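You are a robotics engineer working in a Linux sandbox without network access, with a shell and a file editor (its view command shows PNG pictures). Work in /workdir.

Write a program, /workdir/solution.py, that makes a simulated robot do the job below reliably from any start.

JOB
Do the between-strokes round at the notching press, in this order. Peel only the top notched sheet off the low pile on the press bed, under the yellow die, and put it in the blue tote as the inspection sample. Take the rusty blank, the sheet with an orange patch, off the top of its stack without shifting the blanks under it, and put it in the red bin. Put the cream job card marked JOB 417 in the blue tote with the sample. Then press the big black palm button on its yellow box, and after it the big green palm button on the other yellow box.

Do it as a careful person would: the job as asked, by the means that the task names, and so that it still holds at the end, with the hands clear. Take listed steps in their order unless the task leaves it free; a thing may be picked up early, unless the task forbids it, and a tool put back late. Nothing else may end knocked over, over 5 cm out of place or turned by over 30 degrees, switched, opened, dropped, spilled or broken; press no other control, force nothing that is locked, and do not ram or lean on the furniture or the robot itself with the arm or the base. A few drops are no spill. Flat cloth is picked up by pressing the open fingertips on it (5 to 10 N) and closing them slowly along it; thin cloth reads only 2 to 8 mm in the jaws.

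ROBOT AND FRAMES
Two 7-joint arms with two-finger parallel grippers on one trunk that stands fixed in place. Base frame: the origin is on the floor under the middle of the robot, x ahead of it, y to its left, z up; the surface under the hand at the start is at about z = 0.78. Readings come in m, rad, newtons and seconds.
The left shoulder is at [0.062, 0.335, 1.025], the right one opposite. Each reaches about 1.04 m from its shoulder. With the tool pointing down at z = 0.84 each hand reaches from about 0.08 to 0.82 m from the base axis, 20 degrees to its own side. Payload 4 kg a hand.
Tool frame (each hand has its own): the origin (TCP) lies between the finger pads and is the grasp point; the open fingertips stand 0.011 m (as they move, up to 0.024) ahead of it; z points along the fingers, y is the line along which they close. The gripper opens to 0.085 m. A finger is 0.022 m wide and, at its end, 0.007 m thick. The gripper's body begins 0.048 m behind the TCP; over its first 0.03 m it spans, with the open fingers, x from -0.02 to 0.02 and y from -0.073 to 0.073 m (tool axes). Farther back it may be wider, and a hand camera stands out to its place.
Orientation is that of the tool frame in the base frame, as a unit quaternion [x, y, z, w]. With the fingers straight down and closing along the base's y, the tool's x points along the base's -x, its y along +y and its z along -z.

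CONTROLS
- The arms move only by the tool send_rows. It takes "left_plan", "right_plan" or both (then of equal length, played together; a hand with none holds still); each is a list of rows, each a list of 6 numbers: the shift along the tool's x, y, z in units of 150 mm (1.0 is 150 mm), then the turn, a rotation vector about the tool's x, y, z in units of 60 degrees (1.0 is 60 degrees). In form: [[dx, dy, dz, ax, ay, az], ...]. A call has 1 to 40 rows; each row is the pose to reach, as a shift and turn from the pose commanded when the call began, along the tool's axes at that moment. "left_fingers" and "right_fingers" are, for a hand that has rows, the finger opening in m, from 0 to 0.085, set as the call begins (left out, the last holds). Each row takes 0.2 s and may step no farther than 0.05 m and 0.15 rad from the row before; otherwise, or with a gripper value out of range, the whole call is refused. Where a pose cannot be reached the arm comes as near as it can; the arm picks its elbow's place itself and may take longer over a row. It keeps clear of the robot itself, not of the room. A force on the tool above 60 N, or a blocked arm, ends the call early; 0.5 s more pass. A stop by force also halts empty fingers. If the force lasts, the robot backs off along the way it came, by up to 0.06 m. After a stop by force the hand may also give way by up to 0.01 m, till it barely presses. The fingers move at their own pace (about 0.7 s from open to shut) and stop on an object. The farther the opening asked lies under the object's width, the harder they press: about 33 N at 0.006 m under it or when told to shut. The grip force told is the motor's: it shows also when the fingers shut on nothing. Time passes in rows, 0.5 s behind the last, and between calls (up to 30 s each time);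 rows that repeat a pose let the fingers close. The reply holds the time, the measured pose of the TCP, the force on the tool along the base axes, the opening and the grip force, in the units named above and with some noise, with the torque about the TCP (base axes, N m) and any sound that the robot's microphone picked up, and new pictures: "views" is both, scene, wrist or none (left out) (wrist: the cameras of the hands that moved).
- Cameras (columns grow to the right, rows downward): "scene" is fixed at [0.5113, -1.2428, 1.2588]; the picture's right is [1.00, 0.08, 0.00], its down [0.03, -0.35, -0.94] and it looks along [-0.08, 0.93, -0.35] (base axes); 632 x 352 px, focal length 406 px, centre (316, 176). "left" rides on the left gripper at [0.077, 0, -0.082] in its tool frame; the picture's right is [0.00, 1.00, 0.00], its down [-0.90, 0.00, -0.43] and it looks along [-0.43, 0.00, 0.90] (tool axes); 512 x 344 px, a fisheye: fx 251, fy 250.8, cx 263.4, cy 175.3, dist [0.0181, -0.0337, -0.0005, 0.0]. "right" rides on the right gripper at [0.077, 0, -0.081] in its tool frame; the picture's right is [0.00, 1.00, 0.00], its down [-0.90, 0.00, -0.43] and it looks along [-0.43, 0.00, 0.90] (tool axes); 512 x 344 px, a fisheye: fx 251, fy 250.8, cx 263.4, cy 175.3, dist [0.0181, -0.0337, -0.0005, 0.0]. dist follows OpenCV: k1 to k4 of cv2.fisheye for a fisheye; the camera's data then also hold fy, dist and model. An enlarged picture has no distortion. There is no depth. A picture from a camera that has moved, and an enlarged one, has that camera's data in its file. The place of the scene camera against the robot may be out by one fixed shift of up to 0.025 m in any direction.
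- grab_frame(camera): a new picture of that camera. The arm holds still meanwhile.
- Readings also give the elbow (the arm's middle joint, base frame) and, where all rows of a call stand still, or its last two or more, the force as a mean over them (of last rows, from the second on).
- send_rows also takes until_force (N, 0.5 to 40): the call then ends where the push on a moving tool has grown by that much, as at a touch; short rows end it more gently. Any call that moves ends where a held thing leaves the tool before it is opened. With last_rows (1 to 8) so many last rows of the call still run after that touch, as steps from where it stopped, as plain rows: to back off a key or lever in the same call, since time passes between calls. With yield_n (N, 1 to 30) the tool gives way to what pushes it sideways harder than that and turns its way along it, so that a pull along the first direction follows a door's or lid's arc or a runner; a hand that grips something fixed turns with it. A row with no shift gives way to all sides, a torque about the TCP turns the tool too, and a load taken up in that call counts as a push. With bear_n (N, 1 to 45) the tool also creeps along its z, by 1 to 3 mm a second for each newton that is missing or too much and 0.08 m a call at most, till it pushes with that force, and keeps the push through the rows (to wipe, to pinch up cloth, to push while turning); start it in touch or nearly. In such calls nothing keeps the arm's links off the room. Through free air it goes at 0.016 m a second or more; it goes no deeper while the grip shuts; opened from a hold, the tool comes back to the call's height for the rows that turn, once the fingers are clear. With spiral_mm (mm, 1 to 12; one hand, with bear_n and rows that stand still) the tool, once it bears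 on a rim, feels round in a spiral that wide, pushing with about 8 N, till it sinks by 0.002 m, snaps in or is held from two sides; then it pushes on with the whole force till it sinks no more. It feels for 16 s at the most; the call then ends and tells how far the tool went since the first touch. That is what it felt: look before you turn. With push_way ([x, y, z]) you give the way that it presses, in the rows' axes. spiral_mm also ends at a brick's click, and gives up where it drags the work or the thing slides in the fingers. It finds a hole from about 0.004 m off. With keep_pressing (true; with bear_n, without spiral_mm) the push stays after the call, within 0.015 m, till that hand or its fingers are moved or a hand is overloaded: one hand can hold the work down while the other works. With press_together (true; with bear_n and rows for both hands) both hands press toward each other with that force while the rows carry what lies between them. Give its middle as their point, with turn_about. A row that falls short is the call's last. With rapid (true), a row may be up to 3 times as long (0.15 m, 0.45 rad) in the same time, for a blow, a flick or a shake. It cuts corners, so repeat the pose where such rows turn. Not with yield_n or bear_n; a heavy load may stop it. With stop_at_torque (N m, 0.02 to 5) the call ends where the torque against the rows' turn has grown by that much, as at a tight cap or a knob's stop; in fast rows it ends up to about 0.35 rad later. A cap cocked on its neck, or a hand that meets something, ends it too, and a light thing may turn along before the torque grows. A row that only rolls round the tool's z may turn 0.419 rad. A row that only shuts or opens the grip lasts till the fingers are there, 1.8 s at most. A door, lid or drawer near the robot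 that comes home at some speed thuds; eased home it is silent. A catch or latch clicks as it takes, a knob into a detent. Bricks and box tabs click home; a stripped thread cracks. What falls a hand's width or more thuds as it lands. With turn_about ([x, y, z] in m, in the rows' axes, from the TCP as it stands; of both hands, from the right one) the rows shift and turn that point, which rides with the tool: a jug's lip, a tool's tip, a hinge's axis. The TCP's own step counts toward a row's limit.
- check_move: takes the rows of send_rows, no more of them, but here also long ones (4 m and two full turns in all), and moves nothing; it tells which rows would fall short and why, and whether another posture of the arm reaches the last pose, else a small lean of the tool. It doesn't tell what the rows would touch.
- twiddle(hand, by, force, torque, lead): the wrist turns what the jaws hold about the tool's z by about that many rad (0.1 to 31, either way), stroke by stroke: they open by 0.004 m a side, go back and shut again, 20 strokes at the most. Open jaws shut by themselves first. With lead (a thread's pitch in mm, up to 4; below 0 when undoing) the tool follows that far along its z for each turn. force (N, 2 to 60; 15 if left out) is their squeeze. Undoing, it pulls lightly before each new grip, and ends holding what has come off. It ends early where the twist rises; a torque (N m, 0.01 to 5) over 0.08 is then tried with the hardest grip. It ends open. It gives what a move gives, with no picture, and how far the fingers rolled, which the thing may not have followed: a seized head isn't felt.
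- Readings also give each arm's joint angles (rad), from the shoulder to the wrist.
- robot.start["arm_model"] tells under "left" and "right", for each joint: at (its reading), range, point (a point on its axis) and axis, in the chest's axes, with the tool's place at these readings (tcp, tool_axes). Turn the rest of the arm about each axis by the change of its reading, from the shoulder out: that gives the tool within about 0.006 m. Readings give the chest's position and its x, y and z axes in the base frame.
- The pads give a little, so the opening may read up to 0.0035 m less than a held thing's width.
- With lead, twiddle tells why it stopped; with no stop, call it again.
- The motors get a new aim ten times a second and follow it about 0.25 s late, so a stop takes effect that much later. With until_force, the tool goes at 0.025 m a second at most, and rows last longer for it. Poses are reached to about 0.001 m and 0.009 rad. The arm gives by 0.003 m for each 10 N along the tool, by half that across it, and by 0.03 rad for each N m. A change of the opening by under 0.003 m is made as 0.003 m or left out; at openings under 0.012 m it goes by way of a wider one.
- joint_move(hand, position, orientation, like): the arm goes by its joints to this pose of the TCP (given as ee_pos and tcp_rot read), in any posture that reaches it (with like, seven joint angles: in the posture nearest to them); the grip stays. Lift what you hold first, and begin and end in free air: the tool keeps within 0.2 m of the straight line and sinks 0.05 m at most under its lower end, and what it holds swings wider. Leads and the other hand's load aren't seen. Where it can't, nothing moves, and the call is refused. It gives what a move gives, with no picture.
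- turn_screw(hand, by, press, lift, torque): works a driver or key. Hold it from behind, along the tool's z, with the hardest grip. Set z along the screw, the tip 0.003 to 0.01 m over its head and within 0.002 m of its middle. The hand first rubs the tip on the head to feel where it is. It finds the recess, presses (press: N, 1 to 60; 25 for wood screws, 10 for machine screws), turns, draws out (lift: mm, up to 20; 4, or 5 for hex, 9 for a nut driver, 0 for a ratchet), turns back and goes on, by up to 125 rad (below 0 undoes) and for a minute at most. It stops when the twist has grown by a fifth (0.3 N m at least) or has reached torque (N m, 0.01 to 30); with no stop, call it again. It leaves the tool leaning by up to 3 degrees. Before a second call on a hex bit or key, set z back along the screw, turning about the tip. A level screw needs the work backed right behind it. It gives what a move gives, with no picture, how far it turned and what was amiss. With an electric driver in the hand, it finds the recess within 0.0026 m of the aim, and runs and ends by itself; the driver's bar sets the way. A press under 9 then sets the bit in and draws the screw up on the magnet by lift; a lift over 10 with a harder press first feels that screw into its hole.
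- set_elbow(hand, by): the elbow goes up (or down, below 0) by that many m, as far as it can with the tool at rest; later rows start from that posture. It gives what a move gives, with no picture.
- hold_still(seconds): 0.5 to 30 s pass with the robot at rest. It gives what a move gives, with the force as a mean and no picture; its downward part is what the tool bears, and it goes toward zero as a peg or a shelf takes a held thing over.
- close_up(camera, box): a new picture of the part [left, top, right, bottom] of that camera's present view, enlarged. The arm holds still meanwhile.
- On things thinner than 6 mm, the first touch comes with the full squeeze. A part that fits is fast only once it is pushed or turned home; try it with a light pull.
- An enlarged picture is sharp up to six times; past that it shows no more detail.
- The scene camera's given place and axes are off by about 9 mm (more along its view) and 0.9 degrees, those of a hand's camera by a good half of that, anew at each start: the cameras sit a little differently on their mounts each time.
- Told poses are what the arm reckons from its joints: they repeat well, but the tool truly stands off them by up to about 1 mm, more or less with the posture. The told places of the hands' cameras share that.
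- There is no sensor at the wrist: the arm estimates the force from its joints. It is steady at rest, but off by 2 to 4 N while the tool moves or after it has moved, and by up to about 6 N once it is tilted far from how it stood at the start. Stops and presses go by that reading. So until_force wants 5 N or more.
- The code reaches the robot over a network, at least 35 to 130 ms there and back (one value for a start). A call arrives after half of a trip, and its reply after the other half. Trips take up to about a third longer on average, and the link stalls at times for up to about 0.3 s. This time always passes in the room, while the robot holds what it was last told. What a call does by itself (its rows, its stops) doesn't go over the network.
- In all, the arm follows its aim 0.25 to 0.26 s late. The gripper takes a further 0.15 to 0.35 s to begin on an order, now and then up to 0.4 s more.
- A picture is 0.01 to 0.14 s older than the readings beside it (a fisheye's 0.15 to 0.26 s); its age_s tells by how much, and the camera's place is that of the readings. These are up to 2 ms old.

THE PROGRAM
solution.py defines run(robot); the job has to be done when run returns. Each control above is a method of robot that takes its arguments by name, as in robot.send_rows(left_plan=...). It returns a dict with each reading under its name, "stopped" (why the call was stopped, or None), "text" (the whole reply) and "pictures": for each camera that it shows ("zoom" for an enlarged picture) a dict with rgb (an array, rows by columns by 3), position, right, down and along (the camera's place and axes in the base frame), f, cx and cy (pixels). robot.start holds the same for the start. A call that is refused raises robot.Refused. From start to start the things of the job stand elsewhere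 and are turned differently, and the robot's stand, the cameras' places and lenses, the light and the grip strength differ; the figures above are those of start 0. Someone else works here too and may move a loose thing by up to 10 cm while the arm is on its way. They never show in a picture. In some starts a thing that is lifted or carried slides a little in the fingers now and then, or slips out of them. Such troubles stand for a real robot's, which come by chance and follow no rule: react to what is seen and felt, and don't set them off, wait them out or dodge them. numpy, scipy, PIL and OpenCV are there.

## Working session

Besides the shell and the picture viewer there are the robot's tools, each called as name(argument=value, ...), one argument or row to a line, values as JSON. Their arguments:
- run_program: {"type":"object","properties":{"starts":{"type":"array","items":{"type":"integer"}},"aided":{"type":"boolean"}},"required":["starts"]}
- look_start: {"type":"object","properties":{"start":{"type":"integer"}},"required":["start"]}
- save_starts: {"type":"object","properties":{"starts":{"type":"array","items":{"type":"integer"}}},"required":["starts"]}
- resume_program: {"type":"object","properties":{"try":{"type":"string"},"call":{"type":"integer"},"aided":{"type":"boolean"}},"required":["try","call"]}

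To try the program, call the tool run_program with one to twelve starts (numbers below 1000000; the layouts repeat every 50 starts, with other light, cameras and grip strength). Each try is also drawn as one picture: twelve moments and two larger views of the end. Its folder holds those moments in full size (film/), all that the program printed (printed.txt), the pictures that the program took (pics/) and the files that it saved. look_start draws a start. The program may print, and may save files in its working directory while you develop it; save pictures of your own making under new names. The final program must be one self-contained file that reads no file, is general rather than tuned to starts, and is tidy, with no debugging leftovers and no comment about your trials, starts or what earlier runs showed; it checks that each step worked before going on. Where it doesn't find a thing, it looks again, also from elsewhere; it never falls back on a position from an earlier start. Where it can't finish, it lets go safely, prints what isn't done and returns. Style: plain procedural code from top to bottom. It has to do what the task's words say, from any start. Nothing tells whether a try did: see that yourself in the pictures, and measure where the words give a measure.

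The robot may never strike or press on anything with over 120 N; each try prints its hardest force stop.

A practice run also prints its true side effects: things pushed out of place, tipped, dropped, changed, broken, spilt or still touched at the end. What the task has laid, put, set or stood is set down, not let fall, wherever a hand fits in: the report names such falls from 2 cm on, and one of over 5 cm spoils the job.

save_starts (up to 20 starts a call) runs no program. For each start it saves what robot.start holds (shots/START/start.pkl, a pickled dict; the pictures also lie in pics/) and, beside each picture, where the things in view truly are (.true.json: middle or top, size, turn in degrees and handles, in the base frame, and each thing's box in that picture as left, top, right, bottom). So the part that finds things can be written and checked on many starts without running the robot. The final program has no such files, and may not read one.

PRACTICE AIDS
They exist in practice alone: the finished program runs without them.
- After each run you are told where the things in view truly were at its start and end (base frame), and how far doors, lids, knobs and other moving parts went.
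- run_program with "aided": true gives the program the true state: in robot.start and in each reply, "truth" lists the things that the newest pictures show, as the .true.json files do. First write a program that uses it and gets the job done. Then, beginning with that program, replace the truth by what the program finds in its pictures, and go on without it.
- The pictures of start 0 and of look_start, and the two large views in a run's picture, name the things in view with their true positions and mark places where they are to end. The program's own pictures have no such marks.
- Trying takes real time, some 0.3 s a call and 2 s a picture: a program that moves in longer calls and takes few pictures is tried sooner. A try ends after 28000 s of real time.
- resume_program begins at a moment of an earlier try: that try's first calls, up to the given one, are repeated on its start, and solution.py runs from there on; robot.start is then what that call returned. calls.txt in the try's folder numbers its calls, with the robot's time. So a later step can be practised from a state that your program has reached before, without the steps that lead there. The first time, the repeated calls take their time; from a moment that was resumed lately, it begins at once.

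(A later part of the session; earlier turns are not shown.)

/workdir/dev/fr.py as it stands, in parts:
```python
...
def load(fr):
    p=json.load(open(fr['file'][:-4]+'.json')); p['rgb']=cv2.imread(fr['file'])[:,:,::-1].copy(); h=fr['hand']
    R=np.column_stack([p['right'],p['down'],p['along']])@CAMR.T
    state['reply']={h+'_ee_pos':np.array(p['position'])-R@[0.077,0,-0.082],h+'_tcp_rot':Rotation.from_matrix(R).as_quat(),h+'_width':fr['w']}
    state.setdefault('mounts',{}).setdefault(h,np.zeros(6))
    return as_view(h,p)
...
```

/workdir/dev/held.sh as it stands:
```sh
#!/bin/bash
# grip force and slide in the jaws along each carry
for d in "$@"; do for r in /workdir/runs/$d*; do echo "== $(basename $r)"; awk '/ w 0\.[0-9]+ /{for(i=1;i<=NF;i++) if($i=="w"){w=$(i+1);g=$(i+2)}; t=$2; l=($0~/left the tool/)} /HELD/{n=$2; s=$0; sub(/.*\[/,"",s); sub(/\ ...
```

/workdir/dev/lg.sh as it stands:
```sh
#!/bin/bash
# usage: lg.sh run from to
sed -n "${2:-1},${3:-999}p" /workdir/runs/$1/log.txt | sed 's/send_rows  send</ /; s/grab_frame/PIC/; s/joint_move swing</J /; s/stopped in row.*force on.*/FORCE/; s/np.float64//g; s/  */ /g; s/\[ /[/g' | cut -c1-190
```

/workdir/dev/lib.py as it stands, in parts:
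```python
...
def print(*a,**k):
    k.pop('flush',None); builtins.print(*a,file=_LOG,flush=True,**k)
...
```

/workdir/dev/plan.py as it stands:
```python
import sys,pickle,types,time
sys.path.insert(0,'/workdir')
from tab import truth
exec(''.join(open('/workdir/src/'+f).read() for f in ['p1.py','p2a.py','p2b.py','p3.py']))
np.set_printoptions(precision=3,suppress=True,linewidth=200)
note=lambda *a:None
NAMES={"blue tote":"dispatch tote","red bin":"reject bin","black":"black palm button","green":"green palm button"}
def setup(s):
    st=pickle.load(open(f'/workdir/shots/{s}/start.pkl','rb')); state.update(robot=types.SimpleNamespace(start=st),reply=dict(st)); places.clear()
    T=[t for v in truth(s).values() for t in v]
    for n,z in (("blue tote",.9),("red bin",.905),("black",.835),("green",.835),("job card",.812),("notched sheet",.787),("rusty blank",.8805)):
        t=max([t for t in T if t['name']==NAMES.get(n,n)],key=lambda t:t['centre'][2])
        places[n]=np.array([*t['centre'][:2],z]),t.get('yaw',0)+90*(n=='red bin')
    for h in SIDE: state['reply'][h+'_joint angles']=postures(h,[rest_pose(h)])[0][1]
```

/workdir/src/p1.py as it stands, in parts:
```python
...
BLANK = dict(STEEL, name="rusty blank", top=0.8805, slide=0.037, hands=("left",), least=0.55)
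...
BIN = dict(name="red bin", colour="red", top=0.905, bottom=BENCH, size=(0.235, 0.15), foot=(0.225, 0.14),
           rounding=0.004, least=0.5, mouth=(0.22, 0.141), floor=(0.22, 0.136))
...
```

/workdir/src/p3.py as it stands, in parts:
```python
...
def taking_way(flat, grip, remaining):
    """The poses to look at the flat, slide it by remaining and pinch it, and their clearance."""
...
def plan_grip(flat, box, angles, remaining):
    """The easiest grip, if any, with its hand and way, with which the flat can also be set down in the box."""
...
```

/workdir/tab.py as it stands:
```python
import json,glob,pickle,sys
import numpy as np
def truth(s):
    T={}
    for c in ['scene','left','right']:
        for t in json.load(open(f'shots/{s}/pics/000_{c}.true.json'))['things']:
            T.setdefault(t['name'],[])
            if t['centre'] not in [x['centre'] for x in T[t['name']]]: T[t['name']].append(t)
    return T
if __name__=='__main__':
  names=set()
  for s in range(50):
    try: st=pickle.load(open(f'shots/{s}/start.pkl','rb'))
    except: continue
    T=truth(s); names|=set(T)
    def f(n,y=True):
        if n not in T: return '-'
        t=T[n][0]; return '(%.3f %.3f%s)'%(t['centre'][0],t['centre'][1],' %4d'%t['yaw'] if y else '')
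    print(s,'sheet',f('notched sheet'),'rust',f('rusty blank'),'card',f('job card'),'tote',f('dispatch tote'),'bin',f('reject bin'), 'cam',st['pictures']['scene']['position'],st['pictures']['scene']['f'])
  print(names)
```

View /workdir/runs/043_start211/film.png

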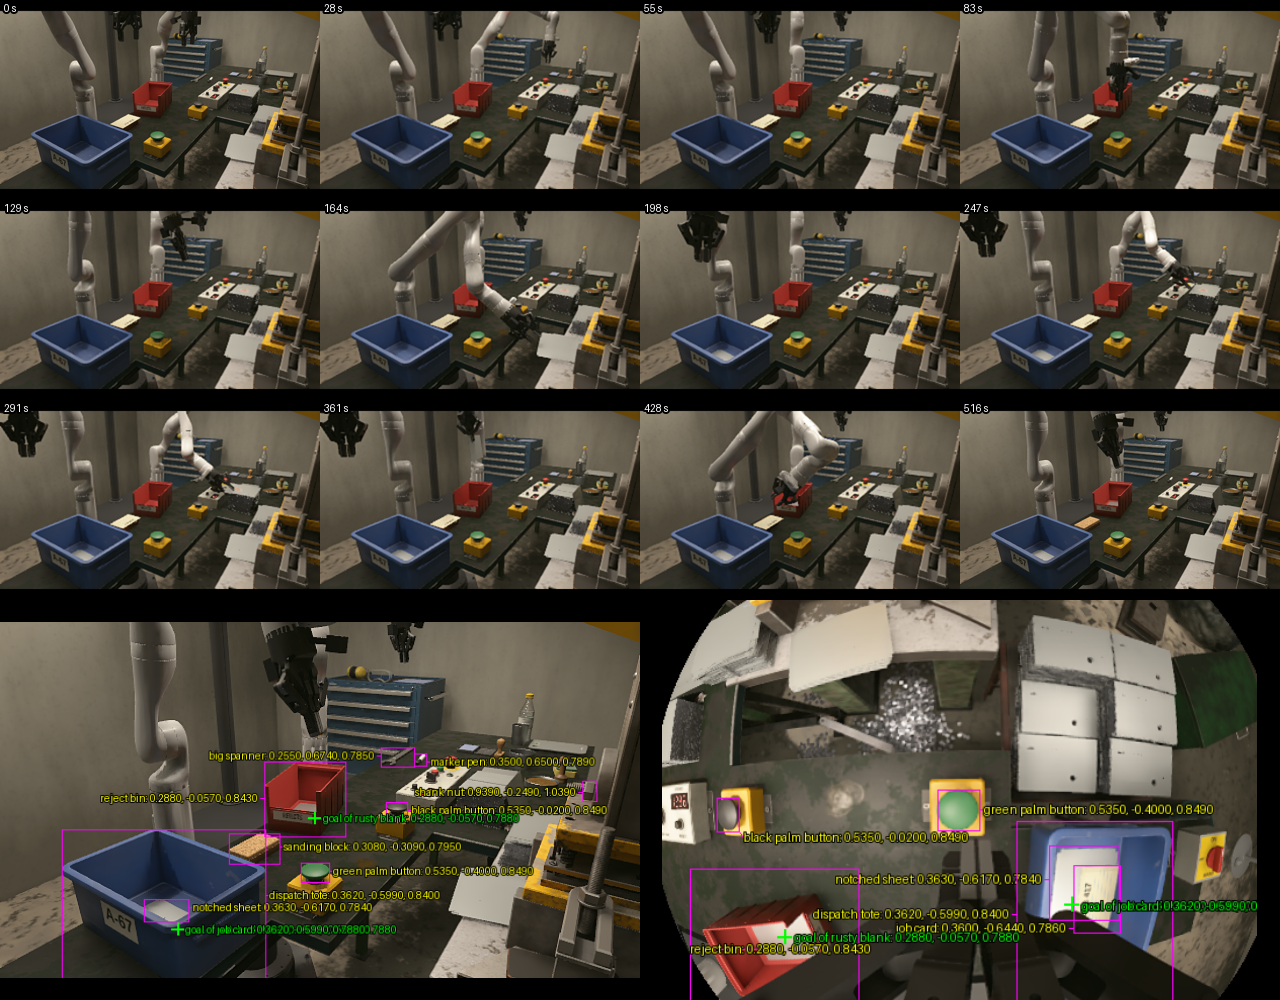

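```bash
cd /workdir; dev/lg.sh 043_start211 105 215
```

```text
GRIP {'angle': 0, 'length': 0.12, 'width': 0.185, 'depth': 0.033, 'pitch': 37, 'roll': -1, 'skew': 0, 'offset': -0.037, 'hand': 'left'} 4.036102254422849
 88 204.6 r joint_move joints_to<travel<use_only [0.2495 -0.6601 1.1797] F [-1.6 -2.4 -0.4] w 0.016 0.0 [-0.6 0. 0.5 1.4 -0. 1.5 0. ] 
 89 207.7 l joint_move joints_to<travel<approach [0.5502 0.2334 1.1299] F [2.9 1.1 -2.6] w 0.016 0.0 [-0.2 0.2 -0.4 1.5 0.1 1.1 -0.3] 
 91 208.8 l PIC look<approach<take [0.5501 0.2338 1.1302] F [2.9 1.1 -2.5] w 0.016 0.0 
 92 210.8 l move<approach [0.5676 0.2346 0.9897] F [2.5 -0.2 0.1] w 0.0852 0.1 
 94 212.0 l PIC look<find_flat<approach [0.5678 0.2345 0.9901] F [2.4 -0.2 0.1] w 0.0852 0.1 
EDGES [1.6186 5.907 5.5711 4.6622]
 ERR rusty blank [2.6 -0.5] 0.0
 95 214.7 l move<slide_by [0.704 0.2327 0.9062] F [2.7 0. 1.3] w 0.0852 0.1 
 96 217.2 l touch<slide_by [0.7048 0.2333 0.8961] F [1.7 -0.7 2. ] w 0.0852 0.2 the force on the tool change
 97 218.4 l slide_by<draw_out [0.7044 0.2323 0.8959] F [1.4 0.4 6.6] w 0.0852 0.5 
 98 221.6 l slide_by<draw_out [0.6662 0.2327 0.8959] F [3.6 -0.5 6.7] w 0.0852 0.6 
 99 222.6 l slide_by<draw_out [0.6635 0.2326 0.9158] F [3.8 -1.3 -1.7] w 0.0852 0.0 
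100 224.2 l move<draw_out [0.5694 0.2344 0.9907] F [2.3 -0.8 -0.6] w 0.0852 0.0 
102 225.3 l PIC look<find_flat<draw_out [0.5694 0.2341 0.9901] F [2.7 -0.5 -0.6] w 0.0852 0.1 
 TRUE rusty blank [0.67, 0.234, 0.88] -90.0 tilt 0
EDGES [6.6144 0.7107 5.6644 5.227 ]
 ERR rusty blank [-0. -0.4] 0.0
103 232.0 l move<pinch_up [0.5878 0.1963 0.9124] F [3.1 -0.3 0.5] w 0.0328 0.0 
104 233.9 l move<pinch_up [0.6219 0.1972 0.8873] F [1.1 -0.1 0. ] w 0.0328 0.0 
105 235.8 l touch<pinch_up [0.6228 0.1971 0.8803] F [0.8 1.2 1.5] w 0.0332 0.4 the force on the tool change
106 237.0 l pinch_up<take [0.6234 0.1965 0.8788] F [1.1 2.2 10. ] w 0.034 4.5 
107 238.6 l pinch_up<take [0.6251 0.1955 0.8859] F [0.9 0.3 13.7] w 0.0196 44.9 
108 242.6 l pinch_up<take [0.6439 0.1947 0.9481] F [-2.1 -1.9 -0.9] w 0.0044 41.8 
 HELD rusty blank [-0.038 -0.005 0.05 ]
109 245.0 l pinch_up<take [0.6331 0.1961 0.9242] F [4. -1.5 6.8] w 0.0092 45.3 
110 247.0 l pinch_up<take [0.6302 0.198 0.9167] F [3.1 1.2 -1.5] w 0.0332 0.1 
111 249.4 l pinch_up<take [0.5884 0.1957 1.0031] F [3. -0.9 -1. ] w 0.0332 0.0 
112 253.7 l move<take [0.5677 0.2339 0.9896] F [2.9 -2. -0.6] w 0.0852 0.1 
114 254.8 l PIC look<find_flat<take [0.5678 0.234 0.9899] F [2.9 -2.1 -0.6] w 0.0852 0.0 
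 TRUE rusty blank [0.696, 0.234, 0.88] -86.0 tilt 0
EDGES [5.1639 0.5876 2.6613 4.6737]
 ERR rusty blank [-11.3 0.4] -6.0
 ERR rusty blank [8.6 -0.5] -6.0
116 256.6 l PIC look<find_flat<take [0.5678 0.234 0.9898] F [2.8 -2.1 -0.6] w 0.0852 0.0 
EDGES [-0.3815 5.6862 4.0895 3.3832]
 ERR rusty blank [15.8 -0.1] -4.0
117 259.3 l move<slide_by [0.7112 0.2338 0.9055] F [2.5 -1.1 0. ] w 0.0852 0.1 
118 261.4 l touch<slide_by [0.7122 0.2342 0.8963] F [0.8 -0.5 1.5] w 0.0852 0.6 the force on the tool change
119 262.7 l slide_by<draw_out [0.7122 0.2339 0.896 ] F [-0.2 0.5 6.5] w 0.0852 0.9 
120 266.1 l slide_by<draw_out [0.6661 0.2333 0.8957] F [4.1 -0.7 7.8] w 0.0856 1.5 
121 267.1 l slide_by<draw_out [0.6648 0.2333 0.9156] F [2.4 0.2 0.1] w 0.0852 0.1 
122 268.7 l move<draw_out [0.5681 0.2342 0.9907] F [2.1 -0.4 0.3] w 0.0852 0.1 
124 269.8 l PIC look<find_flat<draw_out [0.5684 0.2342 0.9903] F [2.1 -0.4 0.3] w 0.0852 0.0 
 TRUE rusty blank [0.661, 0.233, 0.88] -85.0 tilt 0
EDGES [6.3988 0.7465 4.3889 4.6801]
 ERR rusty blank [-0.7 -0.5] 0.0
125 272.4 l move<slide_by [0.6601 0.2319 0.9061] F [1.9 0.6 1. ] w 0.0852 0.1 
126 274.8 l touch<slide_by [0.6603 0.2327 0.8962] F [0.6 -0.4 1.3] w 0.0852 0.6 the force on the tool change
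127 276.0 l slide_by<draw_out [0.6608 0.2328 0.8958] F [-0.2 -0.3 5.7] w 0.0852 1.0 
128 277.6 l slide_by<draw_out [0.671 0.2325 0.8957] F [0.8 -0.2 4.9] w 0.0856 1.6 
129 278.6 l slide_by<draw_out [0.6702 0.2333 0.9162] F [1.1 0.7 -0.4] w 0.0852 0.0 
130 280.3 l move<draw_out [0.569 0.2337 0.9909] F [3. -0.5 -0.8] w 0.0852 0.1 
132 281.4 l PIC look<find_flat<draw_out [0.569 0.2337 0.9909] F [3.4 -0.3 -0.9] w 0.0852 0.1 
 TRUE rusty blank [0.667, 0.234, 0.88] -85.0 tilt 0
EDGES [6.5705 0.6378 3.4371 5.3517]
 ERR rusty blank [-0.3 -1.2] 0.0
133 287.3 l move<pinch_up [0.588 0.1879 0.9123] F [0.8 -2.1 0.7] w 0.0336 0.0 
134 289.1 l move<pinch_up [0.6221 0.1931 0.8868] F [3.5 0.5 -0.6] w 0.0336 0.1 
135 291.2 l touch<pinch_up [0.6227 0.1921 0.88 ] F [1.9 -0.6 1.5] w 0.0336 1.0 the force on the tool change
136 292.4 l pinch_up<take [0.6231 0.1916 0.8785] F [3.5 -0.5 12.5] w 0.0344 5.1 
137 294.0 l pinch_up<take [0.6254 0.1909 0.8858] F [-0.2 2.1 12.4] w 0.0204 44.7 
138 298.1 l pinch_up<take [0.6458 0.1916 0.9472] F [-0.1 -5.2 -1.3] w 0.0056 42.7 
139 300.1 l pinch_up<take [0.6455 0.194 0.9471] F [1.5 -1.6 -1.2] w 0.0328 0.7 heard: thud, thud, thud
140 302.4 l pinch_up<take [0.5872 0.1883 1.0023] F [3.3 -0.2 -0.6] w 0.0328 0.0 
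141 306.4 l move<take [0.5682 0.2334 0.9904] F [2. -1.3 1.2] w 0.0852 0.1 
143 307.5 l PIC look<find_flat<take [0.5684 0.2334 0.9906] F [2. -1.3 1.2] w 0.0852 0.0 
 TRUE rusty blank [1.705, 0.186, 0.0] -97.0 tilt 180
EDGES [5.1707 0.8889 5.986 5.9828]
 ERR rusty blank [-1020.1 51. ] 6.0
 ERR rusty blank [-1000.4 47.5] 6.0
145 309.1 l PIC look<find_flat<take [0.5684 0.2334 0.9906] F [2.1 -1.4 1.2] w 0.0852 0.1 
EDGES [2.8116 3.1651 6.3473 6.4003]
 ERR rusty blank [-1002. 50.7] 6.0
146 311.8 l move<slide_by [0.7031 0.2372 0.9053] F [0. 0.7 -0.7] w 0.0852 0.1 
147 314.5 l touch<slide_by [0.7027 0.2371 0.8907] F [3.1 0.4 1.3] w 0.0852 0.1 the force on the tool change
148 315.7 l slide_by<draw_out [0.7033 0.2373 0.8905] F [2.3 0.4 5.7] w 0.0852 0.4 
149 318.7 l slide_by<draw_out [0.6669 0.2376 0.8908] F [3.8 0.5 6.2] w 0.0852 0.1 
150 319.7 l slide_by<draw_out [0.6645 0.2371 0.9098] F [1.8 -1.2 -2.9] w 0.0852 0.0 
151 321.4 l move<draw_out [0.5688 0.2346 0.9906] F [3. 0. -1.1] w 0.0852 0.1 
153 322.5 l PIC look<find_flat<draw_out [0.569 0.2347 0.9904] F [3.1 -0.1 -1.2] w 0.0852 0.1 
EDGES [6.4998 0.4493 6.4033 6.5891]
 ERR rusty blank [-1027.1 50.8] 6.0
154 324.9 l move<slide_by [0.6771 0.2361 0.9051] F [2.5 1.1 1.1] w 0.0852 0.1 
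155 327.8 l touch<slide_by [0.6779 0.2363 0.8908] F [1. -0.6 1.3] w 0.0852 0.2 the force on the tool change
156 329.0 l slide_by<draw_out [0.6783 0.237 0.8907] F [0.4 1.2 6.7] w 0.0856 0.3 
157 330.8 l slide_by<draw_out [0.6662 0.2373 0.8907] F [5. -1.1 7. ] w 0.0852 0.1 
158 331.8 l slide_by<draw_out [0.6643 0.2373 0.9109] F [2.2 0.9 -0.9] w 0.0852 0.0 
159 333.5 l move<draw_out [0.5683 0.2336 0.9904] F [2.1 -1.7 -0.6] w 0.0852 0.0 
161 334.6 l PIC look<find_flat<draw_out [0.5686 0.2335 0.99 ] F [2.1 -1.7 -0.6] w 0.0852 0.1 
EDGES [6.3823 0.4779 6.1571 6.6055]
 ERR rusty blank [-1035.7 51.3] 6.0
162 340.7 l move<pinch_up [0.586 0.2014 0.9132] F [1.2 -1.3 -1.8] w 0.0328 0.0 
163 342.5 l move<pinch_up [0.6214 0.2011 0.8862] F [0.1 -0.1 1.1] w 0.0328 0.1 
164 345.1 l touch<pinch_up [0.6215 0.2007 0.8751] F [2.1 1.3 1.4] w 0.0328 0.8 the force on the tool change
165 346.3 l pinch_up<take [0.6214 0.2007 0.874 ] F [1. 0.9 11.6] w 0.0336 5.3 
166 347.9 l pinch_up<take [0.6238 0.2004 0.8798] F [-1.9 0.6 12.8] w 0.0204 44.9 
167 352.0 l pinch_up<take [0.6437 0.2009 0.9469] F [1.6 0.6 -2.7] w 0.0008 37.0 
 HELD job card [0.516 0.313 -0.181]
168 356.0 l move<rise [0.5497 0.2007 1.1301] F [1.4 0.7 1. ] w 0.0008 37.5 
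 HELD job card [0.501 0.33 0.253]
PUT 3 70 True [2.49, 2.69, 2.96, 3.16, 4.15, 4.24, 4.35, 4.78]
169 360.3 l joint_move joints_to<travel<hover [0.3033 -0.0915 1.1703] F [3.1 2. -1.1] w 0.0008 37.4 [1.1 0.4 -0. 1. 0.2 1.7 0.2] 
 HELD job card [0.211 0.12 0.343]
171 361.4 l PIC look<hover<carry [0.3032 -0.0915 1.17 ] F [2.7 1.6 -1.2] w 0.0008 37.2 
 HELD job card [0.209 0.121 0.343]
QUALITY red bin 0.6973415162470311
 ERR red bin [0.3 -1.3] -0.4
172 364.0 l move<set_down [0.3192 -0.0888 0.9231] F [1.2 0.5 -0.1] w 0.0008 37.2 
 HELD job card [0.209 0.107 0.08 ]
173 367.7 l touch<set_down [0.3199 -0.0883 0.8983] F [1.7 0. -0.3] w 0.0008 36.9 the force on the tool change
```

```bash
cd /workdir; grep -n "GRIP" runs/043_start191/log.txt runs/043_start212/log.txt | cut -c1-60; n=$(grep -n GRIP runs/043_start191/log.txt | sed -n 2p | cut -d: -f1); dev/lg.sh 043_start191 $n $((n+60))
```

```text
runs/043_start191/log.txt:53:GRIP {'angle': 13, 'length': 0.
runs/043_start191/log.txt:128:GRIP {'angle': 0, 'length': 0.
runs/043_start212/log.txt:51:GRIP {'angle': 13, 'length': 0.
runs/043_start212/log.txt:97:GRIP {'angle': 0, 'length': 0.1
runs/043_start212/log.txt:138:GRIP {'angle': np.float64(180.
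GRIP {'angle': 0, 'length': 0.12, 'width': 0.185, 'depth': 0.033, 'pitch': 37, 'roll': -1, 'skew': 0, 'offset': -0.037, 'hand': 'left'} 4.38606889822081
101 224.4 r move<rise [0.4598 -0.1373 1.1297] F [0.9 -0.9 2.3] w 0.0161 0.0 
102 228.1 r joint_move joints_to<travel<use_only [0.2491 -0.6605 1.1793] F [0.9 -0.7 0.9] w 0.0161 0.1 [-0.4 0. 0.6 1.4 -0. 1.5 0. ] 
103 232.1 l joint_move joints_to<travel<approach [0.5499 0.3349 1.1301] F [1.6 1.4 0.2] w 0.0161 0.0 [0.6 0.2 0.7 1.5 -0.2 1.1 0.2] 
105 233.3 l PIC look<approach<take [0.5498 0.3352 1.1303] F [1.5 1.6 0.2] w 0.0161 0.0 
106 235.4 l move<approach [0.5652 0.3347 0.9902] F [0.8 2. 0.8] w 0.0851 0.0 
108 236.4 l PIC look<find_flat<approach [0.5653 0.3348 0.9902] F [0.9 2.1 0.8] w 0.0851 0.0 
EDGES [1.9475 5.2541 5.3346 5.3838]
 ERR rusty blank [1.1 0.7] 0.0
109 239.1 l move<slide_by [0.7024 0.3346 0.9054] F [1.5 1.7 -0.2] w 0.0851 0.0 
110 241.3 l touch<slide_by [0.7026 0.3348 0.8959] F [0.4 1.2 2.3] w 0.0851 0.3 the force on the tool change
111 242.4 l slide_by<draw_out [0.7031 0.3346 0.8957] F [0.4 1.7 6. ] w 0.0858 0.7 
112 245.6 l slide_by<draw_out [0.6638 0.3353 0.8954] F [2.8 2. 7.1] w 0.0851 1.6 
113 246.6 l slide_by<draw_out [0.6623 0.3345 0.9156] F [0.2 1.5 -0.1] w 0.0851 0.0 
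114 248.1 l move<draw_out [0.5666 0.3357 0.9898] F [0.8 1.7 0.3] w 0.0851 0.1 
116 249.2 l PIC look<find_flat<draw_out [0.5667 0.3356 0.9897] F [1. 0.9 0.5] w 0.0851 0.0 
 TRUE rusty blank [0.675, 0.335, 0.88] -89.0 tilt 0
EDGES [6.4021 0.6621 5.9143 4.9899]
 ERR rusty blank [-0.9 0.2] 0.0
117 251.6 l move<slide_by [0.6745 0.3355 0.9061] F [0.2 1.2 0.8] w 0.0851 0.0 
118 254.1 l touch<slide_by [0.6742 0.335 0.896 ] F [0.7 1.4 1. ] w 0.0851 0.7 the force on the tool change
119 255.3 l slide_by<draw_out [0.6751 0.3348 0.8954] F [0. 1.1 7.1] w 0.0851 1.3 
120 256.8 l slide_by<draw_out [0.6652 0.3348 0.8956] F [4.1 2.1 6.7] w 0.0851 1.2 
121 257.8 l slide_by<draw_out [0.6627 0.335 0.9156] F [0.8 1.4 0.5] w 0.0851 0.0 
122 259.4 l move<draw_out [0.5668 0.3344 0.9904] F [-0.3 1.2 1.1] w 0.0851 0.1 
124 260.4 l PIC look<find_flat<draw_out [0.5671 0.3346 0.99 ] F [-0.4 1.2 1.1] w 0.0851 0.1 
 TRUE rusty blank [0.667, 0.335, 0.88] -89.0 tilt 0
EDGES [6.2985 0.6857 5.7329 5.5256]
 ERR rusty blank [-0.8 0.1] 0.0
125 266.7 l move<pinch_up [0.5845 0.2967 0.9131] F [0.7 2.4 1. ] w 0.0333 0.0 
126 268.4 l move<pinch_up [0.6192 0.2971 0.8869] F [0.5 0.8 0. ] w 0.0333 0.1 
127 270.4 l touch<pinch_up [0.6194 0.2969 0.88 ] F [2. 2.4 2.8] w 0.0336 0.8 the force on the tool change
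128 271.6 l pinch_up<take [0.6201 0.2969 0.8785] F [1.3 0.9 12.3] w 0.0343 5.2 
129 273.2 l pinch_up<take [0.6227 0.297 0.884 ] F [-0.4 1.8 17. ] w 0.0206 41.6 
130 277.1 l pinch_up<take [0.642 0.2981 0.946 ] F [0.3 2.6 -1.5] w 0.0007 34.5 
 HELD rusty blank [-0.037 0. 0.048]
131 278.4 l move<rise [0.6347 0.2975 1.0055] F [-0.5 2.2 -1.5] w 0.0 33.5 the held thing left the tool
TROUBLE the left hand did not arrive (stopped in row 3 (left hand): the held thing left the tool; the commanded pose is now the measured one)
132 281.1 l move<rise [0.5498 0.2971 1.1303] F [1. 1.1 0.7] w 0.0 33.5 
134 282.1 l PIC look<transfer [0.5498 0.2974 1.13 ] F [1. 1.1 0.6] w 0.0 33.9 
 TRUE rusty blank [0.692, 0.334, 0.88] -89.0 tilt 0
IN BOX 0.0
135 285.1 l joint_move joints_to<travel<transfer [0.3538 0.4728 1.1052] F [1. 1.8 1. ] w 0.0 34.1 [-0.6 -0.2 0. 1.9 -0.2 1.2 0.7] 
137 286.2 l PIC look<transfer [0.3542 0.4726 1.1051] F [1. 1.8 1.1] w 0.0 33.5 
IN BOX 0.019459459459459462
138 287.9 l move<rise [0.3538 0.4724 1.1299] F [1.2 1.8 1.3] w 0.0 33.7 
139 289.8 l joint_move joints_to<travel<transfer [0.3543 0.4724 1.1052] F [1.5 1.3 1.5] w 0.0 33.6 [-0.4 0.2 -0. 1.5 0.1 1.6 0.4] 
141 290.9 l PIC look<transfer [0.3539 0.4724 1.1054] F [1.5 1.4 1.6] w 0.0 33.8 
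IN BOX 0.0
FAILED the rusty blank is not in the red bin
142 293.0 l move<rise [0.3537 0.4722 1.1298] F [1.4 0.4 -0.1] w 0.0 33.9 
```

```bash
cd /workdir; dev/lg.sh 043_start212 112 140; ls runs/043_start212/pics | tail -40 | tr '\n' ' '
```

```text
 TRUE rusty blank [0.666, 0.283, 0.88] -90.0 tilt 0
EDGES [6.5018 0.5651 6.4141 5.703 ]
 ERR rusty blank [-1.4 -0.4] 0.0
 96 217.0 l move<pinch_up [0.5819 0.2454 0.9132] F [0. -3.6 -0.1] w 0.0328 0.0 
 97 218.7 l move<pinch_up [0.6175 0.246 0.8868] F [0. -3. -0.2] w 0.0328 0.0 
 98 220.7 l touch<pinch_up [0.618 0.2452 0.8799] F [-0.3 -2.8 2. ] w 0.0328 0.6 the force on the tool change
 99 221.8 l pinch_up<take [0.6181 0.2453 0.8785] F [-1.7 -3.7 10.5] w 0.0338 4.6 
100 223.4 l pinch_up<take [0.6202 0.245 0.8835] F [0.1 -3. 12.4] w 0.0216 35.5 
101 227.3 l pinch_up<take [0.6395 0.245 0.946 ] F [0.8 -2.9 -2.4] w 0.0007 28.4 
 HELD rusty blank [-0.038 -0.001 0.047]
102 231.6 l move<rise [0.55 0.2458 1.1313] F [1.6 -1.5 -1.9] w 0.0007 28.3 
 HELD rusty blank [-0.036 0. 0.051]
103 232.6 l move<rise [0.5498 0.2449 1.1295] F [-0.3 -1.1 -1.3] w 0.0007 29.0 
 HELD rusty blank [-0.037 0. 0.051]
PUT 3 70 True [2.04, 2.21, 3.07, 3.15, 3.55, 3.75, 4.69, 4.89]
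104 237.3 l joint_move joints_to<travel<hover [0.0342 0.7809 1.3048] F [2. -0.5 -1.4] w 0.0007 28.5 [-1.5 0.1 -0.5 1.4 0.9 1.5 0.7] 
 HELD rusty blank [-0.037 -0. 0.051]
105 242.2 l joint_move joints_to<travel<hover [0.3824 0.1929 1.2044] F [-0.1 0.3 -0.3] w 0.0 28.4 [0.3 -0. -0.4 1.4 0.3 1.6 0.8] the held thing left the tool heard: thud
TROUBLE the left arm was stopped on its way (stopped (left hand): the held thing left the tool; the commanded pose is now the measured one)
107 243.3 l PIC look<transfer [0.3826 0.1954 1.2048] F [-1.1 -0.7 0.5] w 0.0 28.4 
 TRUE reject bin [0.353, 0.02, 0.843] 139.0 tilt 0
 TRUE rusty blank [0.426, 0.169, 0.819] -41.0 tilt 140
IN BOX 0.15765765765765766
108 249.8 l joint_move joints_to<travel<transfer [0.351 0.0223 1.1051] F [1.4 -0.7 -0.3] w 0.0 27.6 [1. 0.1 -0. 1.6 0.3 1.3 -1.1] 
110 250.8 l PIC look<transfer [0.3511 0.0225 1.1052] F [1.1 -0.4 -0.3] w 0.0 27.5 
IN BOX 0.5801801801801802
GRIP {'angle': (180.14846969335622), 'length': 0.076, 'width': 0.127, 'depth': 0.021, 'pitch': 46, 'roll': -1, 'skew': 0, 'offset': 0.0, 'hand': 'right'} 3.0535171732607695
111 259.9 l move<rise [0.3506 0.0231 1.1298] F [0.1 -1.8 0.8] w 0.0 28.1 
112 264.7 l joint_move joints_to<travel<use_only [0.2497 0.6604 1.1802] F [1.8 -0.1 -1.8] w 0.0 28.3 [-0.6 0. 0.5 1.4 -0. 1.5 0. ] 
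052_right.json 052_right.png 055_right.json 055_right.png 059_right.json 059_right.png 065_right.json 065_right.png 068_right.json 068_right.png 078_right.json 078_right.png 092_right.json 092_right.png 100_right.json 100_right.png 105_left.json 105_left.png 108_left.json 108_left.png 117_left.json 117_left.png 131_left.json 131_left.png 135_left.json 135_left.png 141_right.json 141_right.png 144_right.json 144_right.png 153_right.json 153_right.png 165_right.json 165_right.png 172_right.json 172_right.png 178_left.json 178_left.png 192_right.json 192_right.png 
```

View /workdir/runs/043_start212/film.png

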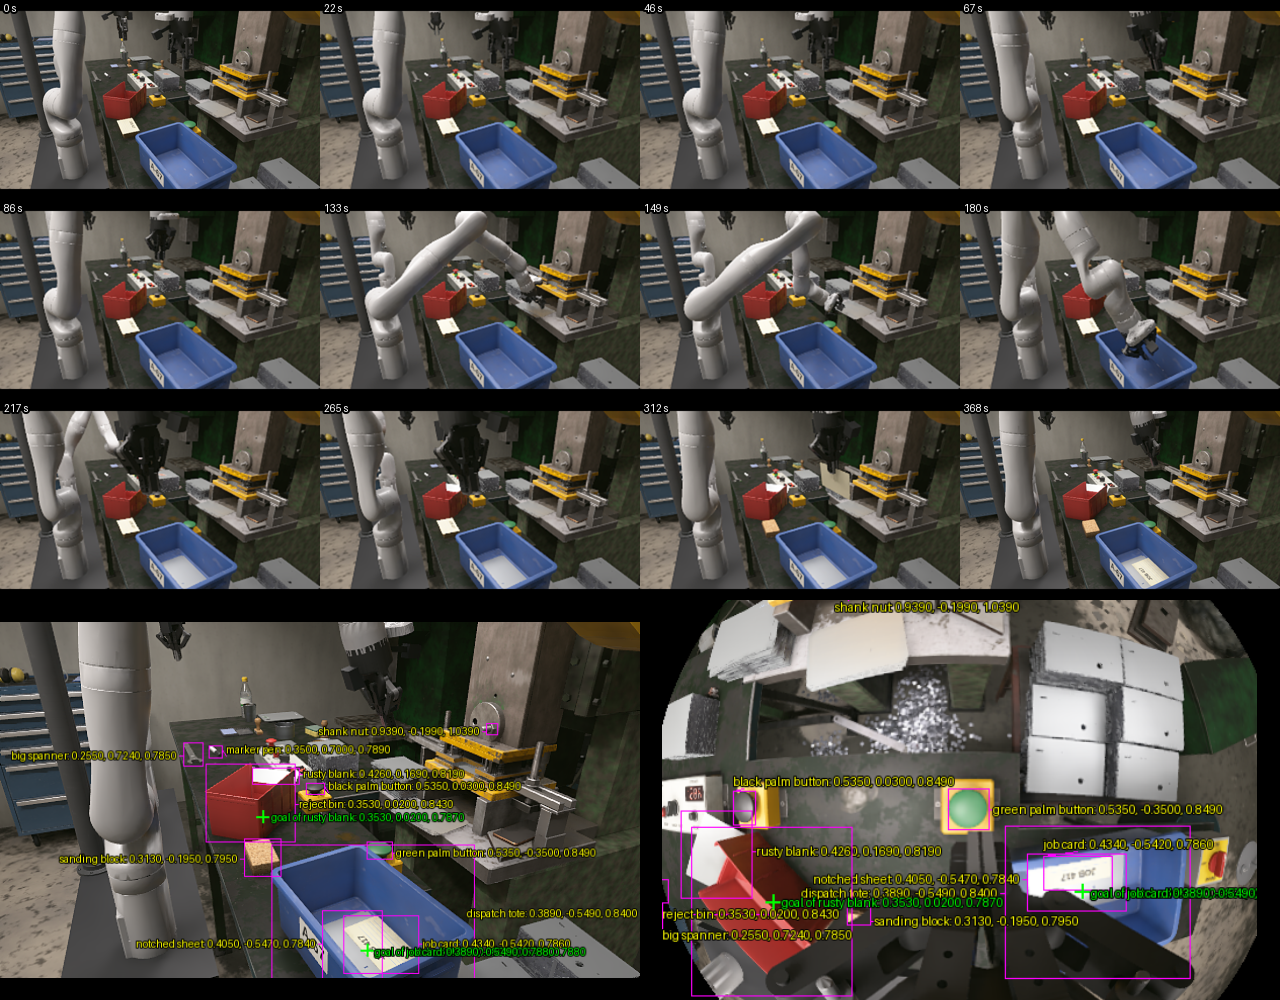

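```bash
cd /workdir; for r in 02 03 040; do dev/held.sh $r 2>/dev/null; done | awk '/^==/{name=$2; next} {n=gsub(/\[/,"["); if(n>1) print name, $0}' | cut -c1-170; ls runs | wc -l; grep -l HELD runs/*/log.txt | wc -l; grep -c "left the tool" runs/*/log.txt | grep -v ":0"
```

```text
025_start102 notched: 0s[36.6N 0,51] 8s[36.7N 0,58]
025_start111 notched: 0s[34.4N 0,53] 5s[35.0N 0,56]
025_start127 notched: 0s[21.8N 0,52] 12s[22.3N 1,56]
025_start127 rusty: 0s[22.9N -29,52] 13s[22.6N -26,56]
025_start138 rusty: 0s[30.0N 28,50] 1s[30.1N 25,55]
035_start102 rusty: 0s[36.4N -28,50] 15s[36.0N -27,53]
036_start188 notched: 0s[23.8N 0,54] 128s[23.4N -1,51] 165s[23.3N 0,54]
037_start188 notched: 0s[24.1N -1,54] 48s[23.4N 0,47]
038_start191 notched: 0s[34.3N -31,67] 176s[34.3N -24,63] 224s[34.3N -7,80]
039_start188 notched: 0s[16.4N -1,52] 88s[11.9N 0,51]
040_start188 notched: 0s[11.9N 0,59] 1s[11.9N 0,63] 5s[11.6N 0,69]
040_start191 job: 0s[35.8N -9,41] 14s[36.3N -11,49]
040_start204 rusty: 0s[8.1N -39,47] 10s[7.3N -36,50] 13s[7.2N -34,53] 20s[7.7N -38,49]
040_start205 rusty: 0s[4.8N -37,46] 4s[5.2N -35,50] 8s[4.9N -28,59] 11s[5.2N -24,62] 16s[19.9N -31,44 LEFT]
040_start209 rusty: 0s[23.4N -37,51] 16s[23.4N -35,54] 19s[23.7N -37,51]
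040_start209 job: 0s[25.1N 0,40] 4s[24.9N -1,46] 10s[24.5N -1,56]
83
43
runs/010_start1/log.txt:1
runs/011_start1/log.txt:1
runs/025_start102/log.txt:2
runs/035_start188/log.txt:1
runs/035_start191/log.txt:1
runs/037_start188/log.txt:6
runs/038_start191/log.txt:6
runs/039_start188/log.txt:4
runs/040_start188/log.txt:2
runs/040_start191/log.txt:1
runs/040_start205/log.txt:3
runs/040_start209/log.txt:4
runs/040_start210/log.txt:2
runs/041_start188/log.txt:2
runs/042_start191/log.txt:2
runs/043_start188/log.txt:1
runs/043_start191/log.txt:2
runs/043_start211/log.txt:1
runs/043_start212/log.txt:2
```

View /workdir/runs/043_start212/pics/135_left.png

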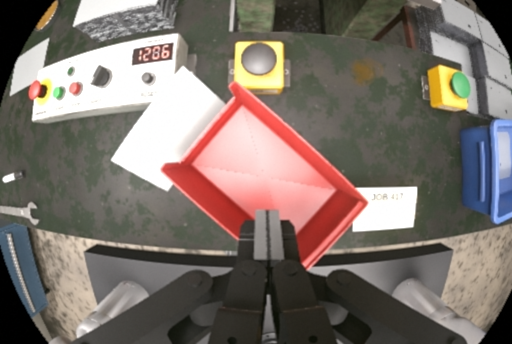

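```bash
cd /workdir; cat > /tmp/q.py <<'E'
exec(open('/workdir/dev/plan.py').read())
for s in (0,5,17,40,11):
  setup(s)
  for slide,depth in ((0.037,0.033),(0.041,0.033),(0.044,0.033),(0.047,0.033),(0.044,0.031)):
    BLANK['depth']=depth
    g,way=plan_grip(BLANK,BIN,(0,),slide)
    print(s,slide,depth,g and (g['pitch'],g['roll'],g['skew'],round(1000*g['offset']),round(1000*taking_way(BLANK,g,slide)[1])))
E
python /tmp/q.py; for r in runs/03[5]* runs/04[03]*; do awk -v r=$r '/ERR rusty blank/{e=$0} /TRUE rusty blank/{t=$0} / l send_rows  send<touch<pinch_up/{print r, $6,$7,$8, t}' $r/log.txt | cut -c1-150; done
```

```text
0 0.037 0.033 (37, 1, 0, -37, 15)
0 0.041 0.033 (37, 1, 0, -37, 15)
0 0.044 0.033 (37, 1, 0, -37, 15)
0 0.047 0.033 (37, 1, 0, -37, 15)
0 0.044 0.031 (37, 1, 0, -37, 15)
5 0.037 0.033 (40, -1, 0, -37, 9)
5 0.041 0.033 (40, -1, 0, -37, 6)
5 0.044 0.033 (40, -1, 0, -37, 4)
5 0.047 0.033 (43, -1, 0, -37, 10)
5 0.044 0.031 (40, -1, 0, -37, 3)
17 0.037 0.033 (40, 1, 0, -37, 11)
17 0.041 0.033 (40, 1, 0, -37, 9)
17 0.044 0.033 (40, 1, 0, -37, 7)
17 0.047 0.033 (40, 1, 0, -37, 6)
17 0.044 0.031 (40, 1, 0, -37, 7)
40 0.037 0.033 (40, -1, 0, -37, 10)
40 0.041 0.033 (40, -1, 0, -37, 7)
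40 0.044 0.033 (40, -1, 0, -37, 5)
40 0.047 0.033 (43, -1, 0, -37, 10)
40 0.044 0.031 (40, -1, 0, -37, 4)
11 0.037 0.033 (37, -1, 0, -37, 15)
11 0.041 0.033 (37, -1, 0, -37, 15)
11 0.044 0.033 (37, -1, 0, -37, 15)
11 0.047 0.033 (37, -1, 0, -37, 15)
11 0.044 0.031 (37, -1, 0, -37, 15)
runs/035_start102 [0.616 0.2061 0.8808]       TRUE rusty blank [0.664, 0.234, 0.88] -91.0 tilt 0
runs/035_start200 [0.6682 0.2569 0.8815]       TRUE rusty blank [0.717, 0.284, 0.88] -90.0 tilt 0
runs/035_start201 [0.6183 0.2555 0.8815]       TRUE rusty blank [0.666, 0.284, 0.88] -89.0 tilt 0
runs/035_start203 [0.6184 0.2057 0.8806]       TRUE rusty blank [0.667, 0.233, 0.88] -90.0 tilt 0
runs/040_start188 [0.6192 0.2961 0.8805]       TRUE rusty blank [0.667, 0.333, 0.88] -91.0 tilt 0
runs/040_start191 [0.6191 0.2978 0.8801]       TRUE rusty blank [0.668, 0.333, 0.88] -90.0 tilt 0
runs/040_start191 [0.3546 0.0599 0.8196]       TRUE rusty blank [0.352, 0.475, 0.784] -1.0 tilt 0
runs/040_start204 [0.6216 0.1967 0.8801]       TRUE rusty blank [0.668, 0.234, 0.88] -90.0 tilt 0
runs/040_start205 [0.6183 0.1977 0.8803]       TRUE rusty blank [0.665, 0.234, 0.88] -91.0 tilt 0
runs/040_start206 [0.6733 0.3959 0.8805]       TRUE rusty blank [0.72, 0.434, 0.88] -89.0 tilt 0
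runs/040_start207 [0.6226 0.2973 0.8803]       TRUE rusty blank [0.67, 0.334, 0.88] -91.0 tilt 0
runs/040_start209 [0.6179 0.1941 0.8795]       TRUE rusty blank [0.664, 0.235, 0.88] -86.0 tilt 0
runs/040_start210 [0.6182 0.2469 0.8799]       TRUE rusty blank [0.667, 0.283, 0.88] -90.0 tilt 0
runs/043_start188 [0.6208 0.2967 0.8801]       TRUE rusty blank [0.669, 0.334, 0.88] -90.0 tilt 0
runs/043_start191 [0.6194 0.2969 0.88       TRUE rusty blank [0.667, 0.335, 0.88] -89.0 tilt 0
runs/043_start205 [0.6196 0.1975 0.8803]       TRUE rusty blank [0.665, 0.234, 0.88] -90.0 tilt 0
runs/043_start209 [0.6185 0.1966 0.8795]       TRUE rusty blank [0.667, 0.234, 0.88] -89.0 tilt 0
runs/043_start211 [0.6228 0.1971 0.8803]       TRUE rusty blank [0.67, 0.234, 0.88] -90.0 tilt 0
runs/043_start211 [0.6227 0.1921 0.88       TRUE rusty blank [0.667, 0.234, 0.88] -85.0 tilt 0
runs/043_start211 [0.6215 0.2007 0.8751]       TRUE rusty blank [1.705, 0.186, 0.0] -97.0 tilt 180
runs/043_start212 [0.618 0.2452 0.8799]       TRUE rusty blank [0.666, 0.283, 0.88] -90.0 tilt 0
```

```bash
cd /workdir; for r in runs/035* runs/04[03]*; do echo -n "$(basename $r): "; awk '/^GRIP/{g++} /^EDGES/{e=1; next} e&&/ERR (rusty|notched)/{sub(/.*ERR /,""); sub(/rusty blank/,"B"); sub(/notched sheet/,"S"); gsub(/ +/," "); printf "%s; ", $0; e=0}' $r/log.txt | cut -c1-200; echo; done | grep -v '^$'; sed -n '/^EDGES/,+1p' runs/043_start205/log.txt | head -20; python - <<'E'
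import json,glob
t=json.load(open('/workdir/runs/043_start205/truth.json'))
k=list(t)[3]
for v in t.values():
    s=[x for x in v['truth'] if x['name'] in('notched sheet',)]
    if len(s)>3:
        for x in s: print(x['centre'],x['yaw'],x['size'])
        break
E
```

```text
035_start102: S [ 1.2 -1.5] 0.0; S [ 0.1 -1.6] 0.0; S [-0.7 -1.7] 0.0; S [-0.4 -2.1] 0.0; B [ 1.6 -1.5] 0.0; B [-0. -1.4] 0.0; B [ 0.3 -0.9] 0.0; B [ 0.5 -1.7] 0.0; 
035_start188: S [-7.1 35.2] -2.0; S [-4.6 9.6] 0.0; S [-1.7 -1.1] 0.0; S [-2.1 -1.6] 0.0; S [-1.7 -1.8] 0.0; 
035_start191: S [-0.2 0.3] 0.0; S [-1.6 -0.3] 0.0; S [-1.9 0.7] 0.0; 
035_start200: S [0.7 0.2] 0.0; S [-0.9 0.3] 0.0; B [ 2.1 -0.1] 0.0; B [-0.9 -0. ] 0.0; 
035_start201: S [-0.6 -2. ] 0.0; S [-1.6 -2.5] 0.0; B [0.3 0.6] 0.0; B [-0.5 0.1] 0.0; 
035_start203: S [ 0.2 -1. ] 0.0; S [-1. -0.8] 0.0; S [-1.1 -1. ] 1.0; B [ 0.6 -0.3] 0.0; B [-1. -0.4] 0.0; B [-0.9 0.2] 0.0; 
040_start188: S [-2.2 11.5] -1.0; S [-1.8 -1.6] 0.0; S [-2.3 -0.9] 0.0; S [ 4.8 12.5] 0.0; S [ 1.9 11.8] -3.0; S [-1.8 -1.2] 0.0; S [-1.3 -1.1] 0.0; B [ 1.4 -0. ] 0.0; B [ 0.2 -0.2] 0.0; B [ 0.1 -0.4] 0.0; B [-0.5 
040_start191: S [-0.7 0.4] 0.0; S [-1.3 -0.1] 0.0; S [-1.5 -0.1] 0.0; B [1.2 0.6] 0.0; B [-0.6 0.5] 0.0; B [-1.2 1.4] 0.0; 
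040_start204: S [ 3.3 -1.5] -3.0; S [ 0.9 -1.9] 0.0; B [ 1.8 -1.3] 0.0; B [-0.4 -1.2] 0.0; B [ 0.6 -1. ] 0.0; 
040_start205: S [0.6 0.8] 0.0; S [-0.8 0.6] 0.0; B [2. 0.1] 0.0; B [0.9 0.2] 0.0; 
040_start206: S [ 0. -0.3] 0.0; S [-0.9 -0.3] 0.0; B [1.5 0.5] 0.0; B [-0.7 -0.2] 0.0; 
040_start207: S [ 0.2 -1.8] 0.0; S [-0.8 -2. ] 0.0; B [ 2.1 -1.2] 0.0; B [ 0. -0.8] 0.0; 
040_start209: S [ 0.8 -1.4] 0.0; S [-0.4 -1.9] 0.0; B [-1.8 0.1] 0.0; B [-1.8 -0.5] 0.0; B [-1.5 -0.6] 0.0; 
040_start210: S [-0.7 -0.4] 0.0; S [-1.9 -0. ] 0.0; S [-1.4 -0.4] 0.0; S [-1.7 -0.1] 0.0; B [0.5 0.1] 0.0; B [-1.2 0.6] 0.0; 
043_start188: S [-0.6 -1.2] 0.0; S [-1.4 -0.7] 0.0; S [-2.1 -0.8] -1.0; B [0.8 0.1] 0.0; B [-1. 0.4] -1.0; B [-0.9 -0.2] 0.0; 
043_start191: S [-1.8 1. ] 0.0; S [-1.8 0.4] 0.0; S [-1.8 0.7] 0.0; B [1.1 0.7] 0.0; B [-0.9 0.2] 0.0; B [-0.8 0.1] 0.0; 
043_start205: S [0.5 1.1] 0.0; S [-0.7 0.9] 0.0; B [2.1 0.1] 0.0; B [0.9 0.4] 0.0; 
043_start209: S [ 0.7 -1.3] 0.0; S [-0.4 -1.1] 1.0; B [-1.9 0.1] 0.0; B [-2.1 0.1] 0.0; 
043_start211: S [ 1.2 -1.5] 0.0; S [-0.3 -2. ] 0.0; S [-0.8 -1.4] 0.0; B [ 2.6 -0.5] 0.0; B [-0. -0.4] 0.0; B [-11.3 0.4] -6.0; B [15.8 -0.1] -4.0; B [-0.7 -0.5] 0.0; B [-0.3 -1.2] 0.0; B [-1020.1 51. ] 6.0; B [-10
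043_start212: S [-1.2 -0.6] 0.0; S [-0.4 -0.5] 0.0; B [ 0.2 -0.6] 0.0; B [-1.4 -0.4] 0.0; 
EDGES [ 0.3955  3.456   1.8946 -0.0004]
      ERR notched sheet [0.5 1.1] 0.0
EDGES [6.2836 0.1341 3.4099 2.3881]
      ERR notched sheet [-0.7  0.9] 0.0
EDGES [1.8726 6.3763 6.276  5.9046]
      ERR rusty blank [2.1 0.1] 0.0
EDGES [6.7189 0.7286 6.7352 5.7071]
      ERR rusty blank [0.9 0.4] 0.0
EDGES [7.2177 6.1657 6.6857 5.7776]
      ERR job card [0.6 0.4] 0.4
EDGES [7.2519 1.5503 6.3956 5.941 ]
      ERR job card [0.6 0.7] 0.4
[0.819, -0.203, 0.787] -77.0 [0.185, 0.12, 0.001]
[0.807, -0.197, 0.781] -82.0 [0.185, 0.12, 0.001]
[0.81, -0.198, 0.783] -81.0 [0.185, 0.12, 0.001]
[0.809, -0.195, 0.78] -83.0 [0.185, 0.12, 0.001]
[0.812, -0.196, 0.783] -82.0 [0.185, 0.12, 0.001]
[0.811, -0.194, 0.782] -84.0 [0.185, 0.12, 0.001]
[0.813, -0.199, 0.784] -80.0 [0.185, 0.12, 0.001]
```

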